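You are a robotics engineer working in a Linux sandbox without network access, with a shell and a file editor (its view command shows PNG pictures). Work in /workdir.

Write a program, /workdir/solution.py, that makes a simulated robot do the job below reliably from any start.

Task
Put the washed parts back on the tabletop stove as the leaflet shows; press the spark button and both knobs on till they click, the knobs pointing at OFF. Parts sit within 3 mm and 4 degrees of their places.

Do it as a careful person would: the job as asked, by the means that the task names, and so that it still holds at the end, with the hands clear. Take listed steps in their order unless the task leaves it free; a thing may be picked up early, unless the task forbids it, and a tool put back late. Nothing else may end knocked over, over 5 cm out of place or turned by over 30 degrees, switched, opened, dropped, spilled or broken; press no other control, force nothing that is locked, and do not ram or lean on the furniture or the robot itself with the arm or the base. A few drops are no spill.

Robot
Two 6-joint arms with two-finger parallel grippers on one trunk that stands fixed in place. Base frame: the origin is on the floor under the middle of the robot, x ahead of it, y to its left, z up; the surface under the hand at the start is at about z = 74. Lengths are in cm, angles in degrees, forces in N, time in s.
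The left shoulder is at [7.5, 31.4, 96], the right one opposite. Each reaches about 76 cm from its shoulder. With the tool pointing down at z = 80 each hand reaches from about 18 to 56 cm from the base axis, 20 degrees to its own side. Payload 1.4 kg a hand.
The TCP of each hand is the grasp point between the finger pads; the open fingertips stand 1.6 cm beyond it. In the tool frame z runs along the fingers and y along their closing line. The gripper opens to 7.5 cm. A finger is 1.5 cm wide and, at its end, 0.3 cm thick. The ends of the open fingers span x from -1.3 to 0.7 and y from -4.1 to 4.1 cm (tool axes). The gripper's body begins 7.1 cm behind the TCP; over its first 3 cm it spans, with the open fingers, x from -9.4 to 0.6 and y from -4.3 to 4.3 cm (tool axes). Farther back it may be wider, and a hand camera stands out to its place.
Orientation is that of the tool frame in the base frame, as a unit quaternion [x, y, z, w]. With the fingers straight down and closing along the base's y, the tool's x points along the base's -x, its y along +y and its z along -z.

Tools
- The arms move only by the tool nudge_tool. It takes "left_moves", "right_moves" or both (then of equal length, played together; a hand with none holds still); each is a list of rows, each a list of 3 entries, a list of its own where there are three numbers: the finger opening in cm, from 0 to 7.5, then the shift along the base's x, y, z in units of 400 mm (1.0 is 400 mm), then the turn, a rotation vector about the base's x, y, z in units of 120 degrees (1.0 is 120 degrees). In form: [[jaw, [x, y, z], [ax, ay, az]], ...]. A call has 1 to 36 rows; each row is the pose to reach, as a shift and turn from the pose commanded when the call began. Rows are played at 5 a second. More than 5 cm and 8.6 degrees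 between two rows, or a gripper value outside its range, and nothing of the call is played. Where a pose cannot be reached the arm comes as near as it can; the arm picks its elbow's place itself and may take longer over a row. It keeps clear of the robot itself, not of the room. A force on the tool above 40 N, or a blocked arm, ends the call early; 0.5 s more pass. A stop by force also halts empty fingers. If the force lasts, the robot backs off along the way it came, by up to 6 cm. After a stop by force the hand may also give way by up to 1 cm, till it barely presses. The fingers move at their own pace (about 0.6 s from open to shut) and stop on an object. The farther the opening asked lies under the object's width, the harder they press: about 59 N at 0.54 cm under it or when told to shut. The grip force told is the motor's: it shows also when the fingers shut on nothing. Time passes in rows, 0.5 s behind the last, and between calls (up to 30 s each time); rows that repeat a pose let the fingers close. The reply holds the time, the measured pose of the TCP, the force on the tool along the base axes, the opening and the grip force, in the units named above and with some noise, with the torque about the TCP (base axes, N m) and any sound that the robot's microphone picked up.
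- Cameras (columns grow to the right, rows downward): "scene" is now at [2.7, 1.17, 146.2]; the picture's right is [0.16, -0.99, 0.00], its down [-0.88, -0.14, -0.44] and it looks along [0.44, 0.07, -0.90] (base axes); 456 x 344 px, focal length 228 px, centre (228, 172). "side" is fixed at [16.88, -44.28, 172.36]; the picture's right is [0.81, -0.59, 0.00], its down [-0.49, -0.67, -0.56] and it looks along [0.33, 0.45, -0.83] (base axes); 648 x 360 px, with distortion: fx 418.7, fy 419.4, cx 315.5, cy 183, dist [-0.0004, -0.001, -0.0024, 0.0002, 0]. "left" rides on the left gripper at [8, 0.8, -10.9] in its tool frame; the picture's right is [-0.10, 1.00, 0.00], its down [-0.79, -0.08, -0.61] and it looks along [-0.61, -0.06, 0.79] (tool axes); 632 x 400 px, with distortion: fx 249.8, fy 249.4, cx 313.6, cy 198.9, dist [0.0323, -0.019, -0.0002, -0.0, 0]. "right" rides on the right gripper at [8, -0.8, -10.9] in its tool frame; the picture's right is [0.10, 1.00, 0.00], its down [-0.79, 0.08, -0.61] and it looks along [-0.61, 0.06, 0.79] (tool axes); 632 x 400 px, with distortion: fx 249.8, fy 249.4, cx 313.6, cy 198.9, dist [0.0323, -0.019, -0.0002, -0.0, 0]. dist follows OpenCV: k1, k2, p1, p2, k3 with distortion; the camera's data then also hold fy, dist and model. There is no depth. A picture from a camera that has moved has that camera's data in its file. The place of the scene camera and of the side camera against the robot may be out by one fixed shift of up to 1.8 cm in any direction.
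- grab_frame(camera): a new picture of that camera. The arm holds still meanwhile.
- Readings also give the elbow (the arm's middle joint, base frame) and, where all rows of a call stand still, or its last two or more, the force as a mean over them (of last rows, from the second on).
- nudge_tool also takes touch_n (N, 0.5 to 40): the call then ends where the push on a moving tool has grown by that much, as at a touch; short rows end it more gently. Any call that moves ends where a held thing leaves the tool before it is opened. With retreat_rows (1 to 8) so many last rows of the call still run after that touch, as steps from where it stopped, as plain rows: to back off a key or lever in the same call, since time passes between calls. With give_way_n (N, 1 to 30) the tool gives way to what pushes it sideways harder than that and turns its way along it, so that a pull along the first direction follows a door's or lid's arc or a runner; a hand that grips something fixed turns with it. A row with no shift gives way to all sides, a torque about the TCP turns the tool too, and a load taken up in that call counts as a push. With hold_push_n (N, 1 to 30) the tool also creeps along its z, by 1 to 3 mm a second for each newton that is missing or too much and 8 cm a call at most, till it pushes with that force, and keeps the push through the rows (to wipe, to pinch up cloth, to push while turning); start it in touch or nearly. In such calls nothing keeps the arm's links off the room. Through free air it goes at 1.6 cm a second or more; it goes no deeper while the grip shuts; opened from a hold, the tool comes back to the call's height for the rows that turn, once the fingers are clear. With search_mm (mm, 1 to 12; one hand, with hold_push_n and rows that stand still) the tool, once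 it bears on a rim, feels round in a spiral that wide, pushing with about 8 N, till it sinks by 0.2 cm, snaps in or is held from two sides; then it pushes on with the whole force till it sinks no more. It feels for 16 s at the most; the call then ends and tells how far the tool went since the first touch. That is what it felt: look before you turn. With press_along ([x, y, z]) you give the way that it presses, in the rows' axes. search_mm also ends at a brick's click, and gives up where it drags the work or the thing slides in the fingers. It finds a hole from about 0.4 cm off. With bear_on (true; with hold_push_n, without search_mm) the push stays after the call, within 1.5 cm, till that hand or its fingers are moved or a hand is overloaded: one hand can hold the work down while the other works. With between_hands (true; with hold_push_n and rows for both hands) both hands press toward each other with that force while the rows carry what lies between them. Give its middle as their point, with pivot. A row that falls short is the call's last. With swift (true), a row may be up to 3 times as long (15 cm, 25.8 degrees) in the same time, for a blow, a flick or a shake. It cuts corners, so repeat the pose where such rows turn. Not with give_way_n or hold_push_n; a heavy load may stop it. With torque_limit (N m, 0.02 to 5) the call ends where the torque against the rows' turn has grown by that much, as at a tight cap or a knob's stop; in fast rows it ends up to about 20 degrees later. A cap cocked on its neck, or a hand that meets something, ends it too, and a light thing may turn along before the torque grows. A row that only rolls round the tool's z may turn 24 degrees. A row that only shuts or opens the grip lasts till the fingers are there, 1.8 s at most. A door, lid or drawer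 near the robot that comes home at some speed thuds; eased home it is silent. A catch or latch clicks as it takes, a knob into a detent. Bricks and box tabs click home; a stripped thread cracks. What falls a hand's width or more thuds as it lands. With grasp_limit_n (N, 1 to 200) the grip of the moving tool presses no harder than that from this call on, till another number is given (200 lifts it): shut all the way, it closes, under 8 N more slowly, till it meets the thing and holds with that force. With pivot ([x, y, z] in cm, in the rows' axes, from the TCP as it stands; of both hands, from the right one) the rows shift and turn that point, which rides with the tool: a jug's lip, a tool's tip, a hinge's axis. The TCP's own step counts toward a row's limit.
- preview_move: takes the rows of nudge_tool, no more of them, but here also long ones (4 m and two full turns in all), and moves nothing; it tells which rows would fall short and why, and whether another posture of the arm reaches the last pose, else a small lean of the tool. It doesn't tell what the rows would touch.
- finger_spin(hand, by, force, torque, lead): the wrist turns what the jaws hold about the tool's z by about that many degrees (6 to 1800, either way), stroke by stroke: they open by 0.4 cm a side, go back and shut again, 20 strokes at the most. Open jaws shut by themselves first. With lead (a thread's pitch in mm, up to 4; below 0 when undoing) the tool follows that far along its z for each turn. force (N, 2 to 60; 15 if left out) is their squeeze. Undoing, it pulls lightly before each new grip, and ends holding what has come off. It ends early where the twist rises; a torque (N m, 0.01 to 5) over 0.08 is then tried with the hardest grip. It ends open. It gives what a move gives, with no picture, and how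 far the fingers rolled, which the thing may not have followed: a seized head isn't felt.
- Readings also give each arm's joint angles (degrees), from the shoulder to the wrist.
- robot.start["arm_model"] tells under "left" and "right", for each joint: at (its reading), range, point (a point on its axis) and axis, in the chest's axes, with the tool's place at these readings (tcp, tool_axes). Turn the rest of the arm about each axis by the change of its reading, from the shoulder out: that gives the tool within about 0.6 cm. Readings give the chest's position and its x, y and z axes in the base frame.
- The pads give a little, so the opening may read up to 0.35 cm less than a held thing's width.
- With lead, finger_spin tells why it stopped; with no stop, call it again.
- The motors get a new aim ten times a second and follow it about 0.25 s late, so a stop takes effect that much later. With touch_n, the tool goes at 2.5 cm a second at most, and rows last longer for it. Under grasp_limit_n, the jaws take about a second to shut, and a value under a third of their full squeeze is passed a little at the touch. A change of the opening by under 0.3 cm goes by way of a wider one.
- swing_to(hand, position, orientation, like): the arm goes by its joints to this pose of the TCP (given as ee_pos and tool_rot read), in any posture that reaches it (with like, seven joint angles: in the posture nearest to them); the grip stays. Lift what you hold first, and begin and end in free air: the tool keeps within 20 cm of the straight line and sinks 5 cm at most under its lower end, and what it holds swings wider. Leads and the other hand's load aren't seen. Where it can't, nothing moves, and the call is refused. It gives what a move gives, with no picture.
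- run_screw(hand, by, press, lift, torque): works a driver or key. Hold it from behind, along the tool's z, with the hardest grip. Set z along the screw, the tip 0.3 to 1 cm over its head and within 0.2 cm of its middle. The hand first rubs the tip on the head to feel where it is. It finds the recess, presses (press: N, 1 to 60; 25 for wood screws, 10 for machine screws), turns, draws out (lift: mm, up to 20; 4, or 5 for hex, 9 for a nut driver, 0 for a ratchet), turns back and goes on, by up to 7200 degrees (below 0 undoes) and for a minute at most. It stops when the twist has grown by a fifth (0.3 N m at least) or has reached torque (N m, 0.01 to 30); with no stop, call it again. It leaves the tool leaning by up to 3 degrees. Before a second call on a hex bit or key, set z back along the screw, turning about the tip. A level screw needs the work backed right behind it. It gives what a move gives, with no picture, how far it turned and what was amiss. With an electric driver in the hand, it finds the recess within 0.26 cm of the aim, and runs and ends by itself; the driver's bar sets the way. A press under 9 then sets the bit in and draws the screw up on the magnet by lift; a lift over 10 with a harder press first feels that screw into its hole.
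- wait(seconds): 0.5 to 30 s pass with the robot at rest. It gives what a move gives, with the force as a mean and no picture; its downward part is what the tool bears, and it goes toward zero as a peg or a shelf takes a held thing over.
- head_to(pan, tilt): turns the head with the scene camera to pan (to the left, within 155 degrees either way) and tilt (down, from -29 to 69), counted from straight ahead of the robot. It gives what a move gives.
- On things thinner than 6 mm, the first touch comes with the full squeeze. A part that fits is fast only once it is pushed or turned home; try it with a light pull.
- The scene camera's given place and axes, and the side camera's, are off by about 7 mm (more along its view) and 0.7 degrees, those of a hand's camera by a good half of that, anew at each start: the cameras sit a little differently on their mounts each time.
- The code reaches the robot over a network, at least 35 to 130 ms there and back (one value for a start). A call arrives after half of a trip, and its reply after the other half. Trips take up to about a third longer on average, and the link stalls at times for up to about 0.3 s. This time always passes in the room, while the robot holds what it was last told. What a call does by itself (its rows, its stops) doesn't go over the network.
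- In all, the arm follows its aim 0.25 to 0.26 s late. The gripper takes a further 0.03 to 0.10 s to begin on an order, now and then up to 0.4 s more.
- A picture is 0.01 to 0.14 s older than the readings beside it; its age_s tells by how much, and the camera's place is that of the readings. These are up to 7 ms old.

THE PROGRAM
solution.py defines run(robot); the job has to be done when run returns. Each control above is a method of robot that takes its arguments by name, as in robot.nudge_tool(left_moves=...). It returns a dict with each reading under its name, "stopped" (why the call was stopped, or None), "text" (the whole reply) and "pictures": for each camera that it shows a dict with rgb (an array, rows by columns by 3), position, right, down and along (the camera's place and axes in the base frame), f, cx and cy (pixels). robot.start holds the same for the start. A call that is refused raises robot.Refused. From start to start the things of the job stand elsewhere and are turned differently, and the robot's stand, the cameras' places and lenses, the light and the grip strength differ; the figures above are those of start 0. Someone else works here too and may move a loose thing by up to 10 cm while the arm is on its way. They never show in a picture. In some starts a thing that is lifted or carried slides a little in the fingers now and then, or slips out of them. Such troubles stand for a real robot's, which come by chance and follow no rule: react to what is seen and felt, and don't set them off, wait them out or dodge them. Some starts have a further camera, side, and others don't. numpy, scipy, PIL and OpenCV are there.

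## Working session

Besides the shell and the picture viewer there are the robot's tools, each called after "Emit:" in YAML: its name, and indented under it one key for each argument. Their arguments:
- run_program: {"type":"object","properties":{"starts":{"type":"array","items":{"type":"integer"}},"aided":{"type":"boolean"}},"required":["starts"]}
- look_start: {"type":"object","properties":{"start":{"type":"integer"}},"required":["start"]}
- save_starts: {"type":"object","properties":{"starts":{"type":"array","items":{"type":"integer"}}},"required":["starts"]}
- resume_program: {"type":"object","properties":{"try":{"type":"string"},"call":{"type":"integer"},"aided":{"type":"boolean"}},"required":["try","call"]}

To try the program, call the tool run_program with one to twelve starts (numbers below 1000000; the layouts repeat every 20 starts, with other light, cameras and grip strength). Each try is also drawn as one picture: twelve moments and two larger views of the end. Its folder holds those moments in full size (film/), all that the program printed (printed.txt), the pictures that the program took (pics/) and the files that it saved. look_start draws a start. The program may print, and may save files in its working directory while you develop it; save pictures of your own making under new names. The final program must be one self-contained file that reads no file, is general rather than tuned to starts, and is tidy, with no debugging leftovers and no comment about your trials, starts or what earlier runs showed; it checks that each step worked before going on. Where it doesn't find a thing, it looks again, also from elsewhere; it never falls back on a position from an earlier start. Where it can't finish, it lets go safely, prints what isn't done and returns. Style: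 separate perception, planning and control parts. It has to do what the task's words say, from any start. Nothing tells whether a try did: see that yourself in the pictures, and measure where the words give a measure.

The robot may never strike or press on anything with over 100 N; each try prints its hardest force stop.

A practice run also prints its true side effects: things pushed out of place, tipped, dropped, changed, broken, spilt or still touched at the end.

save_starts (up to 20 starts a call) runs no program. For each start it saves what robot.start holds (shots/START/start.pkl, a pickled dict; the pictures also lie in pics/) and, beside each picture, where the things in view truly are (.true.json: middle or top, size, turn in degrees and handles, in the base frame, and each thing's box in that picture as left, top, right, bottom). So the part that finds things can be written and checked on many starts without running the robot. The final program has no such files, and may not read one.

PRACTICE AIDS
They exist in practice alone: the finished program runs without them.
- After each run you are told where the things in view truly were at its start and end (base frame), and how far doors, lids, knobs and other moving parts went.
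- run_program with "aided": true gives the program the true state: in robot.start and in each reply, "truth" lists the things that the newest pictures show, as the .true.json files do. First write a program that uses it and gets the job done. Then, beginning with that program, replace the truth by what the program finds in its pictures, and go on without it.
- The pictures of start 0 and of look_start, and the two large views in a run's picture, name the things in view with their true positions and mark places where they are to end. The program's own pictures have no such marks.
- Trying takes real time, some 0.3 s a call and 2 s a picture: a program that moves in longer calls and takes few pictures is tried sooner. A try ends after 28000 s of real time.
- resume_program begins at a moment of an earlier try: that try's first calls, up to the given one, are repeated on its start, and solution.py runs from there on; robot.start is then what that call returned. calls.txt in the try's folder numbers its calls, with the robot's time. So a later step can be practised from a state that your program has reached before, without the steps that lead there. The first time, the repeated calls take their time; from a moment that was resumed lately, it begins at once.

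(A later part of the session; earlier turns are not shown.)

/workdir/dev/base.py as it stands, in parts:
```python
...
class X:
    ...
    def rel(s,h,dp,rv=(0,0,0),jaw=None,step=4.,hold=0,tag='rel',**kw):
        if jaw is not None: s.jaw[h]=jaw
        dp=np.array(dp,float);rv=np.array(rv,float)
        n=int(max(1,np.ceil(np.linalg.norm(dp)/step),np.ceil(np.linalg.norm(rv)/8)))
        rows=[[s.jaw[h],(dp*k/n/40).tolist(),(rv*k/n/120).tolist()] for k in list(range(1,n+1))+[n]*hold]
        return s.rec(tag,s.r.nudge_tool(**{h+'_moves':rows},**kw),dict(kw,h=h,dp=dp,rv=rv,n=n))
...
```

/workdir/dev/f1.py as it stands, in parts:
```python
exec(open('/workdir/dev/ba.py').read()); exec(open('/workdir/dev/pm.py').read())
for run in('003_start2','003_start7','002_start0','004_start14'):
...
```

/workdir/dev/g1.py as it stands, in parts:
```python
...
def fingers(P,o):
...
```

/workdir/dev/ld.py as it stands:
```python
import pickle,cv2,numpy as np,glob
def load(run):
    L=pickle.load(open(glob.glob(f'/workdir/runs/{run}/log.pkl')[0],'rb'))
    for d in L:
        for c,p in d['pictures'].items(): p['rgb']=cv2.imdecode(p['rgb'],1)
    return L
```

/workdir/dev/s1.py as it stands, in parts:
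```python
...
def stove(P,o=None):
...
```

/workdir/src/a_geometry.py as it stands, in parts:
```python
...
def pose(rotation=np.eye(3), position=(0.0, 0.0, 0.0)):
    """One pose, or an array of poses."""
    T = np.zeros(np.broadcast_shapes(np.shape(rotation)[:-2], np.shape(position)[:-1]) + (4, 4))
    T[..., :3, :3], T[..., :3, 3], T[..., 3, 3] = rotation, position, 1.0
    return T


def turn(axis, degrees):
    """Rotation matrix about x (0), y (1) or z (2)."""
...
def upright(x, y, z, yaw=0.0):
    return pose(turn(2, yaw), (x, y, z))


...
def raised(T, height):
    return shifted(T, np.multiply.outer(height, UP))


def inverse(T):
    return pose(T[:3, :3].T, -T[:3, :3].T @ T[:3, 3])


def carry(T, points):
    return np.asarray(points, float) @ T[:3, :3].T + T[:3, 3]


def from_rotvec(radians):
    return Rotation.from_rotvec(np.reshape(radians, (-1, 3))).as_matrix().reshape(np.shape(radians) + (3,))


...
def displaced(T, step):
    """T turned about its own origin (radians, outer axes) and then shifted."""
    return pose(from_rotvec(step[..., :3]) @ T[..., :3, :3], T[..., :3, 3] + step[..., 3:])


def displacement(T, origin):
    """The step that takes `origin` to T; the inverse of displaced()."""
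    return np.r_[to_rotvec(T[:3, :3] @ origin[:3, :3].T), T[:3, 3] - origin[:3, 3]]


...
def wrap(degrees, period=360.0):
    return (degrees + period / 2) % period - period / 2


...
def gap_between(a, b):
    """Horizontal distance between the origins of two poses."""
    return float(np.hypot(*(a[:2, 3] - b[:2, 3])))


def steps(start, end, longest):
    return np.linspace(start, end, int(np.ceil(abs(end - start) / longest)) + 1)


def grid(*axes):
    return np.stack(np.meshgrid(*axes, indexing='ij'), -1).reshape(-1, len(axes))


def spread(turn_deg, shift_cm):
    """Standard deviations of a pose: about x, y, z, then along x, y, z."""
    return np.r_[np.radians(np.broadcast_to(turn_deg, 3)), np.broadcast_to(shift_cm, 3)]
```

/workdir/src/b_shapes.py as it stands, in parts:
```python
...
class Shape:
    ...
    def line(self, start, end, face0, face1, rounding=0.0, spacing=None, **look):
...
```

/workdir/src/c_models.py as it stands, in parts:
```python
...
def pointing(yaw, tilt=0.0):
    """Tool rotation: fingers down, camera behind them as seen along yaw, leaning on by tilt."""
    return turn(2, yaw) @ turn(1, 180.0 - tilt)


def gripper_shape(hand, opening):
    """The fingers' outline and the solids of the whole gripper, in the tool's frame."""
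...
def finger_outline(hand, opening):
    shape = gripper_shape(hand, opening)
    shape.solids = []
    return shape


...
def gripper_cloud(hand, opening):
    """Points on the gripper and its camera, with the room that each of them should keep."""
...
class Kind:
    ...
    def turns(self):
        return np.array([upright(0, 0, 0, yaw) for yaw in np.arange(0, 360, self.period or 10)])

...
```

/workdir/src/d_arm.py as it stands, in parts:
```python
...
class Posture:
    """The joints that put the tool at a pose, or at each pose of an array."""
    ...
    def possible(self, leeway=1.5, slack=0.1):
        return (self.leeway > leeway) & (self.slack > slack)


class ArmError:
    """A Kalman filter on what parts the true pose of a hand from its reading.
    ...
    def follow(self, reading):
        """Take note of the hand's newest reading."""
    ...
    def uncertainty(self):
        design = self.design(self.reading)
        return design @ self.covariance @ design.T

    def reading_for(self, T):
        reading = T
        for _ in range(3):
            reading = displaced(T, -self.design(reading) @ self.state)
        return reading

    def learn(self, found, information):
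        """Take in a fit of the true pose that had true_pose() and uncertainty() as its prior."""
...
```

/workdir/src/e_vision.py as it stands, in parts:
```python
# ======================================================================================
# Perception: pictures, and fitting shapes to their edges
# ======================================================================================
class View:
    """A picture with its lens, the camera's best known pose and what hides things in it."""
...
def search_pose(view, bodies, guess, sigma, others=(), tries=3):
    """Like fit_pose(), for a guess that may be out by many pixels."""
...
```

```bash
cd /workdir && cat > src/f_scene.py <<'E'


# ======================================================================================
# Perception: where the things and the hands are
# ======================================================================================

class Mishap(Exception):
    """A step did not go as planned."""


@dataclass(eq=False)
class Part:
    kind: Kind
    pose: np.ndarray
    covariance: np.ndarray
    place: Place = None    # once it is seen to sit there


class Scene:
    """The things on the table, as far as they have been seen."""

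    def __init__(self):
        self.stove, self.leaflet, self.boards, self.parts = None, None, [], []

    def landmarks(self, but=None):
        return [(STOVE, self.stove)] + [(p.kind.shape, p.pose) for p in self.parts if p.place and p is not but]

    def things(self, but=None):
        return [(STOVE, self.stove)] + [(p.kind.shape, p.pose) for p in self.parts if p is not but]

    def obstacles(self, but=None):
        return self.things(but) + [(BOARD, T) for T in self.boards] + [(LEAFLET, self.leaflet)]

    def goal(self, place):
        return self.stove @ place.local

    def track(self, part, view, doubt):
        """Update a part from a picture, allowing for this much further doubt; False if it isn't there."""
        covariance = part.covariance + np.diag(doubt ** 2)
        fit = search_pose(view, [(part.kind.shape, pose())], part.pose, covariance, self.things(part))
        if fit.support < 0.55 or fit.seen < 30:
            return False
        part.pose, part.covariance = fit.pose, fit.covariance
        return True


class Hand:
    """What is known of one hand: where it is, how its camera sits and what it holds."""

    def __init__(self, name, reply, picture):
        self.name, self.error = name, ArmError(name)
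        self.note(reply)
        self.stated_mount = inverse(self.error.reading) @ View(picture).stated
        self.mount, self.mount_doubt = self.stated_mount, np.diag(spread(0.4, 0.4) ** 2)
        self.jaw = FULL_OPENING
        self.part, self.hold = None, None    # the part in its fingers, and its pose in the tool's frame

    @property
    def tool(self):
        return self.error.true_pose()

    def note(self, reply):
        rotation = Rotation.from_quat(reply[f'{self.name}_tool_rot']).as_matrix()
        self.error.follow(pose(rotation, reply[f'{self.name}_ee_pos']))
        self.width = reply[f'{self.name}_grip_width']
        self.force = np.array(reply.get(f'{self.name}_mean force', reply[f'{self.name}_wrist_force']))

    def calibrate(self, picture):
        """Find how the camera sits from where it shows the empty fingers."""
        view = View(picture)
        view.camera = self.mount
        fit = search_pose(view, [(finger_outline(self.name, self.width), pose())], pose(), self.mount_doubt)
        if fit.support > 0.6:
            self.mount = inverse(fit.pose) @ self.mount
            self.mount_doubt = fit.covariance + np.diag(spread(0.05, 0.02) ** 2)
        return fit.support > 0.6

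    def view(self, picture):
        view = View(picture)
        self.error.follow(view.stated @ inverse(self.stated_mount))
        view.camera = self.tool @ self.mount
        view.screens = [(gripper_shape(self.name, self.width), inverse(self.mount))]
        return view

    def locate(self, view, scene):
        """Correct the hand's pose by what the picture shows of the stove; False if they disagree."""
        tool, held = self.tool, [(self.part.kind.shape, self.tool @ self.hold)] if self.part else []
        frame = pose(position=tool[:3, 3])
        bodies = [(shape, inverse(frame) @ T) for shape, T in scene.landmarks(self.part)]
        fit = search_pose(view, bodies, frame, self.error.uncertainty(), held)
        if fit.support > 0.6 and fit.seen > 100:
            self.error.learn(frame @ inverse(fit.pose) @ tool, fit.information)
            view.camera = self.tool @ self.mount
        return fit.support > 0.6 or fit.seen < 300

    def measure_hold(self, view, scene, doubt):
        """Update the held part's pose from a picture; False if it isn't in the fingers."""
        self.part.pose = self.tool @ self.hold
        if not scene.track(self.part, view, doubt):
            return False
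        self.hold = inverse(self.tool) @ self.part.pose
        return True
E
cat > src/g_planning.py <<'E'


# ======================================================================================
# Planning: grips, viewpoints and routes
# ======================================================================================

HOVER = 5.5          # a hand comes straight down from this height over its work
RELAY_COST = 3.5     # of setting a part down on the way to take it anew


class Relief:
    """The height of whatever stands around, on a grid."""

    CELL, CORNER, CELLS = 0.2, np.array([-10.0, -95.0]), np.array([600, 950])
    TRUNK = grid(steps(-10, 10.5, 0.4), steps(-38, 38, 0.4), [103.0])

    def __init__(self, bodies):
        self.height = np.full(self.CELLS, TABLE, np.float32)
        for points in [self.TRUNK] + [carry(T, shape.cloud) for shape, T in bodies]:
            np.maximum.at(self.height, self.cells(points), points[:, 2].astype(np.float32))
        self.widened = {}

    def cells(self, points):
        return tuple(np.clip(((points[..., i] - self.CORNER[i]) / self.CELL).astype(np.int32), 0, self.CELLS[i] - 1)
                     for i in (0, 1))

    def under(self, points, margin):
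        """The greatest height within the margin around each point."""
        if margin not in self.widened:
            size = 2 * round(margin / self.CELL) + 1
            disc = cv2.getStructuringElement(cv2.MORPH_ELLIPSE, (size, size))
            self.widened[margin] = cv2.dilate(self.height, disc)
        return self.widened[margin][self.cells(points)]

    def shortfall(self, tools, cloud, margin):
        """How far each tool pose must rise to keep the points of the cloud clear."""
        points, room = cloud
        tools, points = tools.astype(np.float32), points.astype(np.float32)
        placed = points @ tools[..., :3, :3].swapaxes(-1, -2) + tools[..., None, :3, 3]
        return (self.under(placed, margin) + room - placed[..., 2]).max(-1)


def strain(hand, tools):
    """How awkward each pose is for the arm; infinite where it is out of reach."""
    posture = Posture(hand.name, hand.error.reading_for(tools))
    cost = (0.4 * (posture.joints[..., 5] / 90) ** 2 + (np.maximum(12 - posture.leeway, 0) / 10) ** 2
            + (np.maximum(1.2 - posture.slack, 0) / 1.0) ** 2)
    return np.where(posture.possible(2.5, 0.2), cost, np.inf)


def stance_cost(hand, relief, tools, opening, easy_lean):
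    """The cost of working at each pose with the fingers open, coming straight down to it."""
    cost = strain(hand, tools) + (np.degrees(np.arccos(np.clip(-tools[..., 2, 2], -1, 1))) / easy_lean) ** 2
    left = np.isfinite(cost)
    if left.any():
        cloud = gripper_cloud(hand.name, opening)
        cost[left] += (0.3 * strain(hand, raised(tools[left], HOVER))
                       + np.where(relief.shortfall(tools[left], cloud, 0.4) > 0, np.inf, 0)
                       + 0.5 * np.clip(relief.shortfall(tools[left], cloud, 1.2), 0, 1))
    return cost


def stances(hand, relief, kind, T, easy_lean, near=None):
    """For each grip on a part at T: its least cost, and the part's frame turned to suit it."""
    grips, _, shallowness = kind.grips
    frames = T @ kind.turns
    tools = frames @ grips[:, None]
    cost = stance_cost(hand, relief, tools, kind.opening, easy_lean) + 2.0 * shallowness[:, None]
    if near is not None:
        cost += np.linalg.norm(tools[..., :3, :3] - near[:3, :3], axis=(-2, -1))
    return cost.min(1), frames[cost.argmin(1)]


@dataclass
class Move:
    """One carry of a part: `turn @ grip` is the tool in the part's frame, `goal @ grip` in the room."""
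    cost: float
    hand: Hand
    part: Part
    turn: np.ndarray
    grip: np.ndarray
    goal: np.ndarray
    place: Place = None    # None if the part is only set down at the goal

    @property
    def pick(self):
        return self.part.pose @ self.turn @ self.grip


def best_move(hands, part, picks, drops):
    """The cheapest carry, from each hand's stances at both of its ends."""
    moves = []
    for hand, (pick_cost, frames), (drop_cost, goals) in zip(hands, picks, drops):
        i = (pick_cost + drop_cost).argmin()
        moves.append(Move(pick_cost[i] + drop_cost[i], hand, part, inverse(part.pose) @ frames[i],
                          part.kind.grips[0][i], goals[i]))
    return min(moves, key=lambda move: move.cost)


def free_spots(scene, part):
    """Level places on the stove's front and on the boards where the part can be set down."""
    radius, spots = part.kind.radius, []
    front = grid([-7.5], [-14.5, -4.75, 4.75, 14.5], [0]) if radius < 3 else np.zeros((0, 3))
    spots += list(carry(scene.stove, front))
    for board in scene.boards:
        spots += list(carry(board, grid(*(steps(-half, half, 4.0) for half in BOARD_HALF - radius - 0.5), [0])))
    others = [p for p in scene.parts if p is not part]
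    return [spot for spot in spots if np.abs(carry(inverse(scene.stove), spot)[:2] / (STOVE_HALF + radius + 2)).max() > 1
            or spot[2] > BOARD_TOP + 1
            if all(np.hypot(*(spot - p.pose[:3, 3])[:2]) > radius + p.kind.radius + 1.2 for p in others)]


def plan_move(scene, hands, part, place):
    """The next carry on the part's way to its place: straight there, or to where it is taken anew."""
    kind, goal = part.kind, scene.goal(place)
    relief = Relief(scene.obstacles(part))
    picks = [stances(hand, relief, kind, part.pose, 35) for hand in hands]
    drops = [stances(hand, relief, kind, goal, 22) for hand in hands]
    best = best_move(hands, part, picks, drops)
    best.place = place
    least = RELAY_COST + sum(min(cost.min() for cost, _ in end) for end in (picks, drops))
    if best.cost <= least or not np.isfinite(least):
        return best
    spots = sorted(free_spots(scene, part), key=lambda spot: np.linalg.norm(spot - part.pose[:3, 3])
                   + 1.5 * np.linalg.norm(spot - goal[:3, 3]))
    for tried, spot in enumerate(spots):
        if best.cost < least + 0.15 * tried:
            break
        for yaw in np.arange(0, kind.period or 1, 30):
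            relays = [stances(hand, relief, kind, upright(*spot, yaw), 50) for hand in hands]
            move = best_move(hands, part, picks, relays)
            move.cost += RELAY_COST + best_move(hands, part, relays, drops).cost
            best = min(best, move, key=lambda m: m.cost)
    return best


def adjust_move(scene, move):
    """The same carry, planned anew for where the part and the hand are now."""
    hand, part = move.hand, move.part
    relief = Relief(scene.obstacles(part))
    picks = stances(hand, relief, part.kind, part.pose, 35, near=hand.tool)
    adjusted = best_move([hand], part, [picks], [stances(hand, relief, part.kind, move.goal, 22 if move.place else 50)])
    adjusted.place = move.place
    return adjusted


def drop_frame(scene, hand, goal):
    """The goal's frame, turned to suit the way in which the hand holds its part."""
    kind = hand.part.kind
    frames = goal @ kind.turns
    cost = stance_cost(hand, Relief(scene.obstacles(hand.part)), frames @ inverse(hand.hold), kind.opening, 50)
    return frames[cost.argmin()] if np.isfinite(cost.min()) else None


def viewpoint(scene, hand, target, distance, avoid=()):
    """The cost and the pose of a clear look at a point, from other sides than the cameras in `avoid`."""
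    relief, cloud = Relief(scene.obstacles()), gripper_cloud(hand.name, FULL_OPENING)
    rotations = np.array([pointing(yaw, tilt) for yaw in range(0, 360, 15) for tilt in range(-15, 46, 5)])
    sight = rotations @ turn(1, -18)[:, 2]
    ranges = distance * np.array([1.0, 1.2, 1.5])[:, None]
    cameras = target - ranges[..., None] * sight
    tools = pose(rotations, cameras - rotations @ hand.mount[:3, 3])
    ray = target - sight[:, None] * np.arange(4.0, 16.0)[:, None]
    cost = (strain(hand, tools) + 3 * (1 + sight[:, 2]) + 3 * (ranges / distance - 1)
            + 3 * (relief.under(ray, 0.4) > ray[..., 2]).any(1)
            + 0.15 * np.linalg.norm(rotations - hand.tool[:3, :3], axis=(1, 2))
            + np.where(relief.shortfall(tools, cloud, 1.6) > -1.5, np.inf, 0))
    for camera in avoid:
        cost += 3 * np.exp(-np.linalg.norm(cameras - camera[:3, 3], axis=-1) / (0.4 * distance))
    best = np.unravel_index(cost.argmin(), cost.shape)
    return cost[best], tools[best]


def between(start, end, shares):
    """Poses on the straight way from one pose to another."""
    return displaced(start, np.outer(shares, displacement(end, start)))


def stride(start, end):
    """The length of a step between poses, a turn of 3 degrees counting as 1 cm."""
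    step = displacement(end, start)
    return max(np.linalg.norm(step[3:]), np.degrees(np.linalg.norm(step[:3])) / 3)


def sweep(hand, start, end, pull, lean):
    """Poses from start to end, drawn towards the shoulder and leaning outward on the way."""
    def heading(T):
        out = Posture(hand.name, T).out
        bearing = np.degrees(np.arctan2(out[1], out[0]))
        return bearing + wrap(np.degrees(np.arctan2(-T[0, 1], T[1, 1])) - bearing)

    first, last = heading(start), heading(end)
    shares = steps(0, 1, 1 / (stride(start, end) + abs(last - first) / 3 + 2 * abs(pull) + lean / 2 + 1))
    unturned = [pose(turn(2, -yaw) @ T[:3, :3], T[:3, 3]) for yaw, T in ((first, start), (last, end))]
    tools = displaced(between(*unturned, shares), np.outer(np.radians(first + shares * (last - first)), np.eye(6)[2]))
    out, bulge = Posture(hand.name, tools).out, np.minimum(4 * np.minimum(shares, 1 - shares), 1)[:, None]
    return displaced(tools, bulge * np.c_[np.radians(lean) * np.cross(out, UP), -pull * out])


def route(scene, hand, end):
    """Stretches of poses that take the hand and its load to `end`: up, across and down."""
    start, relief = hand.tool, Relief(scene.obstacles(hand.part))
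    points, room = gripper_cloud(hand.name, round(hand.width * 2 + 0.5) / 2)
    if hand.part:
        load = carry(hand.hold, hand.part.kind.shape.cloud[::3])
        points, room = np.vstack([points, load]), np.r_[room, np.full(len(load), 0.1)]
    for pull, lean in sorted(grid([0, 3, 6, 10, 15, -5, -10], [0, 10, 20]).tolist(), key=lambda d: abs(d[0]) + d[1] / 2):
        tools = sweep(hand, start, end, pull, lean)
        z = tools[:, 2, 3] + np.maximum(relief.shortfall(tools, (points, room + 1.2), 1.6), 0)
        z = np.minimum(np.maximum.accumulate(z), np.maximum.accumulate(z[::-1])[::-1])
        tools[:, 2, 3] = (z - 1.2 * np.abs(np.subtract.outer(*[np.arange(len(z))] * 2))).max(1)
        legs = [between(start, tools[0], steps(0, 1, 0.2)), tools, between(tools[-1], end, steps(0, 1, 0.2))]
        if Posture(hand.name, hand.error.reading_for(np.concatenate(legs)[1:])).possible(0.5, 0.05).all():
            return legs
    raise Mishap(f'the {hand.name} arm has no free way')
E
cat > dev/plan0.py <<'E'
exec(open('/workdir/dev/ba.py').read()); exec(open('/workdir/dev/aid.py').read())
import time,json
for n in map(int,sys.argv[1:] or range(20)):
    s=pickle.load(open(f'shots/{n}/start.pkl','rb')); T=json.load(open(f'shots/{n}/pics/000_scene.true.json'))['things']
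    sc=Scene(); seed(sc,T); hands=[Hand(h,s,s['pictures'][h]) for h in HANDS]
    for h in hands: h.error.follow(pose(pointing(0),(25,48 if h.name=='left' else -48,100)))
    print('layout',n,len(sc.parts)); t=time.time(); line=[]
    for place in PLACES:
        ps=[p for p in sc.parts if p.kind is place.kind and not p.place]
        if not ps: line.append(place.name+' MISSING'); continue
        part=min(ps,key=lambda p:gap_between(p.pose,sc.goal(place))); txt=place.name.replace('burner ','').replace('left ','L').replace('right ','R')[:12]+':'
        for k in range(3):
            m=plan_move(sc,hands,part,place)
            if not np.isfinite(m.cost): txt+=' NONE'; part.place=place; part.pose=sc.goal(place); break
            h=m.hand; lean=lambda T:np.degrees(np.arccos(-T[2,2]))
            txt+=' %s%.0f/%.1f'%(h.name[0],lean(m.pick),m.cost)
            try:
                h.width=part.kind.opening
                route(sc,h,raised(m.pick,HOVER)); h.error.follow(h.error.reading_for(m.pick)); h.width=part.kind.width
                h.part=part; h.hold=inverse(m.grip); e=m.goal@m.grip
                route(sc,h,raised(e,HOVER))
            except Mishap: txt+=' NOROUTE'
            h.error.follow(h.error.reading_for(m.goal@m.grip)); h.part=None; part.pose=m.goal
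            if m.place: part.place=place; break
            txt+='>(%.0f,%.0f,%.0f)'%tuple(m.goal[:3,3])
        line.append(txt)
    print('  '+' | '.join(line),'%.1fs'%(time.time()-t),flush=True)
E
cat > dev/aid.py <<'E'
KINDS={k.name:k for k in (PAN,LARGE_HEAD,SMALL_HEAD,LARGE_RING,SMALL_RING,LARGE_CAP,SMALL_CAP,SUPPORT,KNOB,BUTTON)}
def true_pose(t,boards=()):
    k=KINDS[t['name']]; c=np.array(t['centre'],float); R=turn(2,t['yaw']+90+(45 if k is SUPPORT else 0))
    if t['tilt'] and boards:
        B=min(boards,key=lambda B:np.linalg.norm(B[:3,3]-c)); l=carry(inverse(B),c)[:2]; i=np.argmax(np.abs(l)-BOARD_HALF)
        out=B[:3,i]*np.sign(l[i]); R=from_rotvec(np.radians(t['tilt'])*np.cross(UP,out))@R
        return pose(R,c-R[:,2]*k.height/2)
    return pose(R,(c[0],c[1],t['foot_top_z'][0]))
def seed(sc,T,parts=True):
    st=[t for t in T if 'tabletop' in t['name']][0]
    sc.stove=upright(*st['centre'][:2],STOVE_TOP,st['yaw']+90)@upright(-.65,0,0)
    sc.boards=[upright(*t['centre'][:2],BOARD_TOP,t['yaw']+90) for t in T if 'board' in t['name']]
    sc.leaflet=upright(sc.stove[0,3]+27,sc.stove[1,3],TABLE)@pose(turn(1,-63))@upright(15,0,0)
    if parts: sc.parts=[Part(KINDS[t['name']],true_pose(t,sc.boards),np.diag(spread((1+t['tilt']/3,1+t['tilt']/3,3),(.2,.2,.1))**2)) for t in T if t['name'] in KINDS]
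E
python3 dev/plan0.py 0 16 10
```

```text
layout 0 13
  Ldrip pan: l0/0.2 | Rdrip pan: r9/1.4 | Llarge head: l15/0.7 | Rsmall head: r32/5.0 | Llarge flame: r9/3.7>(36,8,81) l0/0.0 | Rsmall flame: l10/0.4 | Llarge cap: l0/0.1 | Rsmall cap: r20/1.2 | Lpan support: l0/0.1 | Rpan support: r10/0.4 | Lstove knob: l0/4.4>(36,27,81) l0/0.4 | Rstove knob: r0/0.1 | spark button: r15/0.6 6.8s
layout 16 13
  Ldrip pan: l5/0.5 | Rdrip pan: r5/0.6 | Llarge head: l25/2.0 | Rsmall head: r30/2.6 | Llarge flame: NONE | Rsmall flame: l30/2.6 | Llarge cap: l15/0.7 | Rsmall cap: r25/2.0 | Lpan support: l5/0.2 | Rpan support: r15/0.9 | Lstove knob: l0/0.0 | Rstove knob: r20/1.8 | spark button: r15/0.7 3.0s
layout 10 13
  Ldrip pan: l0/0.7 | Rdrip pan: r42/5.7 | Llarge head: l30/2.7 | Rsmall head: NONE | Llarge flame: r10/4.5>(43,3,81) l10/0.6 | Rsmall flame: l30/2.6 | Llarge cap: l15/0.9 | Rsmall cap: r25/2.0 | Lpan support: l5/0.2 | Rpan support: r15/0.9 | Lstove knob: l0/0.0 | Rstove knob: r5/0.2 | spark button: r15/0.7 3.9s
```

```bash
cd /workdir && python3 dev/plan0.py 2>&1 | grep -E "NONE|NOROUTE|MISS|layout" | grep -B1 -E "NONE|NOROUTE|MISS" | cut -c1-420; python3 - <<'E'
exec(open('/workdir/dev/ba.py').read()); exec(open('/workdir/dev/aid.py').read())
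import json
for n,kind in((16,LARGE_RING),(10,SMALL_HEAD)):
    s=pickle.load(open(f'shots/{n}/start.pkl','rb')); T=json.load(open(f'shots/{n}/pics/000_scene.true.json'))['things']
    sc=Scene(); seed(sc,T); h=Hand('right',s,s['pictures']['right'])
    for t in T: print(t['name'],t['centre'],t['tilt'])
    part=[p for p in sc.parts if p.kind is kind][0]; rel=Relief(sc.obstacles(part))
    g,tl,sh=kind.grips; tools=part.pose@kind.turns@g[:,None]; st=strain(h,tools); cl=gripper_cloud('right',kind.opening)
    sf=rel.shortfall(tools,cl,.4)
    for i,j in zip(*np.nonzero(np.isfinite(st))):
        w=carry(tools[i,j],cl[0]); k=(rel.under(w,.4)+cl[1]-w[:,2]).argmax()
        print(tl[i],sh[i],j*10,st[i,j].round(2),strain(h,raised(tools[i,j],5.5)).round(2),sf[i,j].round(2),cl[0][k],w[k])
E
```

```text
layout 10 13
  Ldrip pan: l0/0.7 | Rdrip pan: r42/5.7 | Llarge head: l30/2.7 | Rsmall head: NONE | Llarge flame: r10/4.5>(43,3,81) l10/0.6 | Rsmall flame: l30/2.6 | Llarge cap: l15/0.9 | Rsmall cap: r25/2.0 | Lpan support: l5/0.2 | Rpan support: r15/0.9 | Lstove knob: l0/0.0 | Rstove knob: r5/0.2 | spark button: r15/0.7 4.0s
--
layout 16 13
  Ldrip pan: l5/0.5 | Rdrip pan: r5/0.6 | Llarge head: l25/2.0 | Rsmall head: r30/2.6 | Llarge flame: NONE | Rsmall flame: l30/2.6 | Llarge cap: l15/0.7 | Rsmall cap: r25/2.0 | Lpan support: l5/0.2 | Rpan support: r15/0.9 | Lstove knob: l0/0.0 | Rstove knob: r20/1.8 | spark button: r15/0.7 3.4s
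tabletop stove [50.7, 8.0, 78.3] 0
drip pan [60.6, 48.9, 75.3] 0
pan support [41.3, 48.9, 77.3] 0
large burner head [64.6, 34.2, 75.7] 0
large flame ring [73.9, -16.8, 74.6] 0
large burner cap [46.6, 34.2, 75.3] 0
drip pan [58.6, -39.6, 75.3] 0
pan support [40.6, -37.3, 77.3] 0
small burner head [64.6, -18.2, 75.7] 0
small flame ring [55.6, 34.2, 75.2] 0
small burner cap [57.8, -18.6, 75.3] 0
stove knob [37.6, 34.2, 76.0] 0
stove knob [33.4, -9.9, 75.4] 0
spark button [51.3, -20.1, 75.6] 0
green draining board [51.1, -27.2, 74.3] 0
teal draining board [51.1, 43.2, 74.3] 0
50 0.0 110 0.6 0.89 1.84 [ 10.   -2.3 -10.4] [ 58.526 -19.1    74.774]
50 0.0 120 0.23 0.42 1.84 [ 10.    0.  -10.4] [ 58.759 -19.47   74.774]
50 0.0 130 0.46 0.71 1.84 [ 10.    2.3 -10.4] [ 58.666 -19.897  74.774]
50 0.25 110 0.59 0.93 1.59 [ 10.   -2.3 -10.4] [ 58.526 -19.1    75.024]
50 0.25 120 0.23 0.44 1.59 [ 10.    0.  -10.4] [ 58.759 -19.47   75.024]
50 0.25 130 0.45 0.75 1.59 [ 10.    2.3 -10.4] [ 58.666 -19.897  75.024]
50 0.5 110 0.59 0.98 1.34 [ 10.   -2.3 -10.4] [ 58.526 -19.1    75.274]
50 0.5 120 0.22 0.47 1.34 [ 10.    0.  -10.4] [ 58.759 -19.47   75.274]
50 0.5 130 0.45 0.79 1.34 [ 10.    2.3 -10.4] [ 58.666 -19.897  75.274]
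55 0.0 100 0.01 0.02 3.02 [ 10.   -2.3 -10.4] [ 58.403 -16.403  73.445]
55 0.0 110 0.0 0.0 3.16 [ 10.   -2.3 -10.4] [ 58.569 -19.1    73.445]
55 0.0 120 0.0 0.0 3.16 [ 10.    0.  -10.4] [ 58.802 -19.462  73.445]
55 0.0 130 0.0 0.0 3.16 [ 10.    2.3 -10.4] [ 58.707 -19.882  73.445]
55 0.0 140 0.01 0.01 1.87 [ 10.   -2.3 -10.4] [ 61.773 -26.457  73.445]
55 0.25 100 0.01 0.02 2.77 [ 10.   -2.3 -10.4] [ 58.403 -16.403  73.695]
55 0.25 110 0.0 0.0 2.91 [ 10.   -2.3 -10.4] [ 58.569 -19.1    73.695]
55 0.25 120 0.0 0.0 2.91 [ 10.    0.  -10.4] [ 58.802 -19.462  73.695]
55 0.25 130 0.0 0.0 2.91 [ 10.    2.3 -10.4] [ 58.707 -19.882  73.695]
55 0.25 140 0.01 0.01 1.62 [ 10.   -2.3 -10.4] [ 61.773 -26.457  73.695]
55 0.5 100 0.01 0.02 2.52 [ 10.   -2.3 -10.4] [ 58.403 -16.403  73.945]
55 0.5 110 0.0 0.0 2.66 [ 10.   -2.3 -10.4] [ 58.569 -19.1    73.945]
55 0.5 120 0.0 0.0 2.66 [ 10.    0.  -10.4] [ 58.802 -19.462  73.945]
55 0.5 130 0.0 0.0 2.66 [ 10.    2.3 -10.4] [ 58.707 -19.882  73.945]
55 0.5 140 0.01 0.01 1.37 [ 10.   -2.3 -10.4] [ 61.773 -26.457  73.945]
60 0.0 90 0.04 0.02 9.2 [ 10.      0.767 -10.4  ] [ 59.902 -10.889  72.122]
60 0.0 100 0.01 0.01 4.35 [ 10.   -2.3 -10.4] [ 58.555 -16.43   72.122]
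60 0.0 110 0.0 0.0 4.49 [ 10.   -2.3 -10.4] [ 58.724 -19.1    72.122]
60 0.0 120 0.0 0.0 4.49 [ 10.    0.  -10.4] [ 58.955 -19.435  72.122]
60 0.0 130 0.0 0.0 4.49 [ 10.    2.3 -10.4] [ 58.853 -19.829  72.122]
60 0.0 140 0.01 0.01 3.2 [ 10.   -2.3 -10.4] [ 61.907 -26.38   72.122]
60 0.0 150 0.02 0.02 3.2 [ 10.   -2.3 -10.4] [ 63.753 -28.317  72.122]
60 0.25 90 0.03 0.02 8.95 [ 10.      0.767 -10.4  ] [ 59.902 -10.889  72.372]
60 0.25 100 0.01 0.01 4.1 [ 10.   -2.3 -10.4] [ 58.555 -16.43   72.372]
60 0.25 110 0.0 0.0 4.24 [ 10.   -2.3 -10.4] [ 58.724 -19.1    72.372]
60 0.25 120 0.0 0.0 4.24 [ 10.    0.  -10.4] [ 58.955 -19.435  72.372]
60 0.25 130 0.0 0.0 4.24 [ 10.    2.3 -10.4] [ 58.853 -19.829  72.372]
60 0.25 140 0.01 0.01 2.95 [ 10.   -2.3 -10.4] [ 61.907 -26.38   72.372]
60 0.25 150 0.02 0.02 2.95 [ 10.   -2.3 -10.4] [ 63.753 -28.317  72.372]
60 0.5 90 0.03 0.02 8.7 [ 10.      0.767 -10.4  ] [ 59.902 -10.889  72.622]
60 0.5 100 0.01 0.01 3.85 [ 10.   -2.3 -10.4] [ 58.555 -16.43   72.622]
60 0.5 110 0.0 0.0 3.99 [ 10.   -2.3 -10.4] [ 58.724 -19.1    72.622]
60 0.5 120 0.0 0.0 3.99 [ 10.    0.  -10.4] [ 58.955 -19.435  72.622]
60 0.5 130 0.0 0.0 3.99 [ 10.    2.3 -10.4] [ 58.853 -19.829  72.622]
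60 0.5 140 0.01 0.01 2.7 [ 10.   -2.3 -10.4] [ 61.907 -26.38   72.622]
60 0.5 150 0.02 0.02 2.7 [ 10.   -2.3 -10.4] [ 63.753 -28.317  72.622]
65 0.0 90 0.02 0.02 10.5 [ 10.      0.767 -10.4  ] [ 60.151 -10.98   70.816]
65 0.0 100 0.01 0.01 5.65 [ 10.   -2.3 -10.4] [ 58.817 -16.476  70.816]
65 0.0 110 0.0 0.0 5.79 [ 10.   -2.3 -10.4] [ 58.99  -19.1    70.816]
65 0.0 120 0.0 0.0 5.79 [ 10.    0.  -10.4] [ 59.216 -19.389  70.816]
65 0.0 130 0.0 0.0 5.79 [ 10.    2.3 -10.4] [ 59.102 -19.738  70.816]
65 0.0 140 0.01 0.01 4.5 [ 10.   -2.3 -10.4] [ 62.137 -26.247  70.816]
65 0.0 150 0.01 0.01 4.5 [ 10.   -2.3 -10.4] [ 63.956 -28.146  70.816]
65 0.0 160 0.44 0.18 4.5 [ 10.   -2.3 -10.4] [ 66.078 -29.7    70.816]
65 0.25 90 0.02 0.02 10.25 [ 10.      0.767 -10.4  ] [ 60.151 -10.98   71.066]
65 0.25 100 0.01 0.01 5.4 [ 10.   -2.3 -10.4] [ 58.817 -16.476  71.066]
65 0.25 110 0.0 0.0 5.54 [ 10.   -2.3 -10.4] [ 58.99  -19.1    71.066]
65 0.25 120 0.0 0.0 5.54 [ 10.    0.  -10.4] [ 59.216 -19.389  71.066]
65 0.25 130 0.0 0.0 5.54 [ 10.    2.3 -10.4] [ 59.102 -19.738  71.066]
65 0.25 140 0.01 0.01 4.25 [ 10.   -2.3 -10.4] [ 62.137 -26.247  71.066]
65 0.25 150 0.01 0.01 4.25 [ 10.   -2.3 -10.4] [ 63.956 -28.146  71.066]
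65 0.25 160 0.41 0.18 4.25 [ 10.   -2.3 -10.4] [ 66.078 -29.7    71.066]
65 0.5 90 0.02 0.02 10.0 [ 10.      0.767 -10.4  ] [ 60.151 -10.98   71.316]
65 0.5 100 0.01 0.01 5.15 [ 10.   -2.3 -10.4] [ 58.817 -16.476  71.316]
65 0.5 110 0.0 0.0 5.29 [ 10.   -2.3 -10.4] [ 58.99  -19.1    71.316]
65 0.5 120 0.0 0.0 5.29 [ 10.    0.  -10.4] [ 59.216 -19.389  71.316]
65 0.5 130 0.0 0.0 5.29 [ 10.    2.3 -10.4] [ 59.102 -19.738  71.316]
65 0.5 140 0.01 0.01 4.0 [ 10.   -2.3 -10.4] [ 62.137 -26.247  71.316]
65 0.5 150 0.01 0.01 4.0 [ 10.   -2.3 -10.4] [ 63.956 -28.146  71.316]
65 0.5 160 0.38 0.19 4.0 [ 10.   -2.3 -10.4] [ 66.078 -29.7    71.316]
tabletop stove [50.7, 8.0, 78.3] 0
drip pan [61.9, 48.2, 75.3] 0
pan support [42.6, 48.0, 77.3] 0
large burner head [66.0, 33.5, 75.7] 0
large flame ring [52.2, -17.0, 75.2] 0
large burner cap [48.0, 33.3, 75.3] 0
drip pan [73.1, -30.2, 75.1] 3
pan support [41.4, -33.9, 77.3] 0
small burner head [68.5, -3.5, 75.1] 0
small flame ring [57.0, 33.4, 75.2] 0
small burner cap [43.3, -16.4, 75.3] 0
stove knob [39.0, 33.3, 76.0] 0
stove knob [33.7, -22.9, 76.0] 0
spark button [50.8, -25.8, 75.6] 0
green draining board [50.9, -27.6, 74.3] 0
teal draining board [52.4, 42.4, 74.3] 0
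45 0.0 300 0.93 inf 5.17 [ 10.     -0.767 -10.4  ] [ 54.952 -10.664  76.149]
45 0.25000000000000006 300 0.93 inf 4.92 [ 10.     -0.767 -10.4  ] [ 54.952 -10.664  76.399]
45 0.5 300 0.94 inf 4.67 [ 10.     -0.767 -10.4  ] [ 54.952 -10.664  76.649]
50 0.0 280 0.01 0.04 7.46 [  8.6   2.3 -10.4] [53.88  -2.47  75.897]
50 0.0 290 0.0 0.0 6.5 [ 10.   -2.3 -10.4] [54.245 -9.701 74.824]
50 0.0 300 0.0 0.0 6.5 [ 10.     -0.767 -10.4  ] [ 54.89  -10.692  74.824]
50 0.0 310 0.0 0.0 6.5 [ 10.      1.533 -10.4  ] [ 55.027 -11.062  74.824]
50 0.0 320 0.15 0.33 4.12 [ 0.646  3.779 -2.321] [63.585 -3.072 76.797]
50 0.25000000000000006 280 0.01 0.04 7.21 [  8.6   2.3 -10.4] [53.88  -2.47  76.147]
50 0.25000000000000006 290 0.0 0.0 6.25 [ 10.   -2.3 -10.4] [54.245 -9.701 75.074]
50 0.25000000000000006 300 0.0 0.0 6.25 [ 10.     -0.767 -10.4  ] [ 54.89  -10.692  75.074]
50 0.25000000000000006 310 0.0 0.0 6.25 [ 10.      1.533 -10.4  ] [ 55.027 -11.062  75.074]
50 0.25000000000000006 320 0.14 0.36 3.87 [ 0.646  3.779 -2.321] [63.585 -3.072 77.047]
50 0.5 280 0.01 0.05 6.96 [  8.6   2.3 -10.4] [53.88  -2.47  76.397]
50 0.5 290 0.0 0.0 6.0 [ 10.   -2.3 -10.4] [54.245 -9.701 75.324]
50 0.5 300 0.0 0.0 6.0 [ 10.     -0.767 -10.4  ] [ 54.89  -10.692  75.324]
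50 0.5 310 0.0 0.0 6.0 [ 10.      1.533 -10.4  ] [ 55.027 -11.062  75.324]
50 0.5 320 0.14 0.38 3.62 [ 0.646  3.779 -2.321] [63.585 -3.072 77.297]
55 0.0 270 0.02 0.02 9.86 [ 10.      0.767 -10.4  ] [53.294 -1.4   73.495]
55 0.0 280 0.01 0.01 8.72 [  8.6   2.3 -10.4] [53.827 -2.475 74.642]
55 0.0 290 0.0 0.0 7.82 [ 10.   -2.3 -10.4] [54.287 -9.689 73.495]
55 0.0 300 0.0 0.0 7.82 [ 10.     -0.767 -10.4  ] [ 54.93  -10.674  73.495]
55 0.0 310 0.0 0.0 7.82 [ 10.      1.533 -10.4  ] [ 55.062 -11.037  73.495]
55 0.0 320 0.01 0.01 4.39 [ 0.646  3.779 -2.321] [63.461 -3.195 76.524]
55 0.0 330 0.1 0.15 4.14 [ 0.648  4.52  -2.798] [62.653 -3.971 76.796]
55 0.25000000000000006 270 0.02 0.02 9.61 [ 10.      0.767 -10.4  ] [53.294 -1.4   73.745]
55 0.25000000000000006 280 0.01 0.01 8.47 [  8.6   2.3 -10.4] [53.827 -2.475 74.892]
55 0.25000000000000006 290 0.0 0.0 7.57 [ 10.   -2.3 -10.4] [54.287 -9.689 73.745]
55 0.25000000000000006 300 0.0 0.0 7.57 [ 10.     -0.767 -10.4  ] [ 54.93  -10.674  73.745]
55 0.25000000000000006 310 0.0 0.0 7.57 [ 10.      1.533 -10.4  ] [ 55.062 -11.037  73.745]
55 0.25000000000000006 320 0.01 0.01 4.14 [ 0.646  3.779 -2.321] [63.461 -3.195 76.774]
55 0.25000000000000006 330 0.09 0.16 3.89 [ 0.648  4.52  -2.798] [62.653 -3.971 77.046]
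55 0.5 270 0.02 0.02 9.36 [ 10.      0.767 -10.4  ] [53.294 -1.4   73.995]
55 0.5 280 0.01 0.01 8.22 [  8.6   2.3 -10.4] [53.827 -2.475 75.142]
55 0.5 290 0.0 0.0 7.32 [ 10.   -2.3 -10.4] [54.287 -9.689 73.995]
55 0.5 300 0.0 0.0 7.32 [ 10.     -0.767 -10.4  ] [ 54.93  -10.674  73.995]
55 0.5 310 0.0 0.0 7.32 [ 10.      1.533 -10.4  ] [ 55.062 -11.037  73.995]
55 0.5 320 0.01 0.01 3.89 [ 0.646  3.779 -2.321] [63.461 -3.195 77.024]
55 0.5 330 0.09 0.17 3.64 [ 0.648  4.52  -2.798] [62.653 -3.971 77.296]
60 0.0 260 0.07 0.05 11.19 [ 10.   -2.3 -10.4] [53.246 -1.794 72.172]
60 0.0 270 0.02 0.02 11.19 [ 10.      0.767 -10.4  ] [53.449 -1.414 72.172]
60 0.0 280 0.01 0.01 9.98 [  8.6   2.3 -10.4] [53.879 -2.47  73.385]
60 0.0 290 0.0 0.0 9.15 [ 10.   -2.3 -10.4] [54.437 -9.649 72.172]
60 0.0 300 0.0 0.0 9.15 [ 10.     -0.767 -10.4  ] [ 55.07  -10.608  72.172]
60 0.0 310 0.0 0.0 9.15 [ 10.      1.533 -10.4  ] [ 55.189 -10.948  72.172]
60 0.0 320 0.01 0.01 4.68 [ 0.646  3.779 -2.321] [63.352 -3.305 76.234]
60 0.0 330 0.02 0.02 4.68 [ 0.646  3.779 -2.321] [63.396 -4.202 76.234]
60 0.25000000000000006 260 0.06 0.05 10.94 [ 10.   -2.3 -10.4] [53.246 -1.794 72.422]
60 0.25000000000000006 270 0.02 0.02 10.94 [ 10.      0.767 -10.4  ] [53.449 -1.414 72.422]
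60 0.25000000000000006 280 0.01 0.01 9.73 [  8.6   2.3 -10.4] [53.879 -2.47  73.635]
60 0.25000000000000006 290 0.0 0.0 8.9 [ 10.   -2.3 -10.4] [54.437 -9.649 72.422]
60 0.25000000000000006 300 0.0 0.0 8.9 [ 10.     -0.767 -10.4  ] [ 55.07  -10.608  72.422]
60 0.25000000000000006 310 0.0 0.0 8.9 [ 10.      1.533 -10.4  ] [ 55.189 -10.948  72.422]
60 0.25000000000000006 320 0.01 0.01 4.43 [ 0.646  3.779 -2.321] [63.352 -3.305 76.484]
60 0.25000000000000006 330 0.02 0.02 4.43 [ 0.646  3.779 -2.321] [63.396 -4.202 76.484]
60 0.5 260 0.06 0.05 10.69 [ 10.   -2.3 -10.4] [53.246 -1.794 72.672]
60 0.5 270 0.02 0.02 10.69 [ 10.      0.767 -10.4  ] [53.449 -1.414 72.672]
60 0.5 280 0.01 0.01 9.48 [  8.6   2.3 -10.4] [53.879 -2.47  73.885]
60 0.5 290 0.0 0.0 8.65 [ 10.   -2.3 -10.4] [54.437 -9.649 72.672]
60 0.5 300 0.0 0.0 8.65 [ 10.     -0.767 -10.4  ] [ 55.07  -10.608  72.672]
60 0.5 310 0.0 0.0 8.65 [ 10.      1.533 -10.4  ] [ 55.189 -10.948  72.672]
60 0.5 320 0.01 0.01 4.18 [ 0.646  3.779 -2.321] [63.352 -3.305 76.734]
60 0.5 330 0.02 0.02 4.18 [ 0.646  3.779 -2.321] [63.396 -4.202 76.734]
65 0.0 260 0.03 0.03 12.49 [ 10.   -2.3 -10.4] [53.502 -1.863 70.866]
65 0.0 270 0.01 0.01 12.49 [ 10.    0.  -10.4] [53.646 -2.2   70.866]
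65 0.0 280 0.01 0.01 12.12 [ 10.    2.3 -10.4] [53.446 -2.508 70.866]
65 0.0 290 0.0 0.0 10.45 [ 10.   -2.3 -10.4] [54.693 -9.581 70.866]
65 0.0 300 0.0 0.0 10.45 [ 10.     -0.767 -10.4  ] [ 55.311 -10.496  70.866]
65 0.0 310 0.0 0.0 10.45 [ 10.      1.533 -10.4  ] [ 55.407 -10.796  70.866]
65 0.0 320 0.01 0.01 4.99 [ 0.646  3.779 -2.321] [63.258 -3.399 75.929]
65 0.0 330 0.02 0.02 4.99 [ 0.646  3.779 -2.321] [63.32  -4.311 75.929]
65 0.0 340 0.04 0.04 4.99 [ 0.646  3.779 -2.321] [63.539 -5.198 75.929]
65 0.25000000000000006 260 0.03 0.03 12.24 [ 10.   -2.3 -10.4] [53.502 -1.863 71.116]
65 0.25000000000000006 270 0.01 0.01 12.24 [ 10.    0.  -10.4] [53.646 -2.2   71.116]
65 0.25000000000000006 280 0.01 0.01 11.87 [ 10.    2.3 -10.4] [53.446 -2.508 71.116]
65 0.25000000000000006 290 0.0 0.0 10.2 [ 10.   -2.3 -10.4] [54.693 -9.581 71.116]
65 0.25000000000000006 300 0.0 0.0 10.2 [ 10.     -0.767 -10.4  ] [ 55.311 -10.496  71.116]
65 0.25000000000000006 310 0.0 0.0 10.2 [ 10.      1.533 -10.4  ] [ 55.407 -10.796  71.116]
65 0.25000000000000006 320 0.01 0.01 4.74 [ 0.646  3.779 -2.321] [63.258 -3.399 76.179]
65 0.25000000000000006 330 0.02 0.02 4.74 [ 0.646  3.779 -2.321] [63.32  -4.311 76.179]
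65 0.25000000000000006 340 0.04 0.04 4.74 [ 0.646  3.779 -2.321] [63.539 -5.198 76.179]
65 0.5 260 0.03 0.03 11.99 [ 10.   -2.3 -10.4] [53.502 -1.863 71.366]
65 0.5 270 0.01 0.01 11.99 [ 10.    0.  -10.4] [53.646 -2.2   71.366]
65 0.5 280 0.01 0.01 11.62 [ 10.    2.3 -10.4] [53.446 -2.508 71.366]
65 0.5 290 0.0 0.0 9.95 [ 10.   -2.3 -10.4] [54.693 -9.581 71.366]
65 0.5 300 0.0 0.0 9.95 [ 10.     -0.767 -10.4  ] [ 55.311 -10.496  71.366]
65 0.5 310 0.0 0.0 9.95 [ 10.      1.533 -10.4  ] [ 55.407 -10.796  71.366]
65 0.5 320 0.01 0.01 4.49 [ 0.646  3.779 -2.321] [63.258 -3.399 76.429]
65 0.5 330 0.02 0.02 4.49 [ 0.646  3.779 -2.321] [63.32  -4.311 76.429]
65 0.5 340 0.04 0.04 4.49 [ 0.646  3.779 -2.321] [63.539 -5.198 76.429]
```

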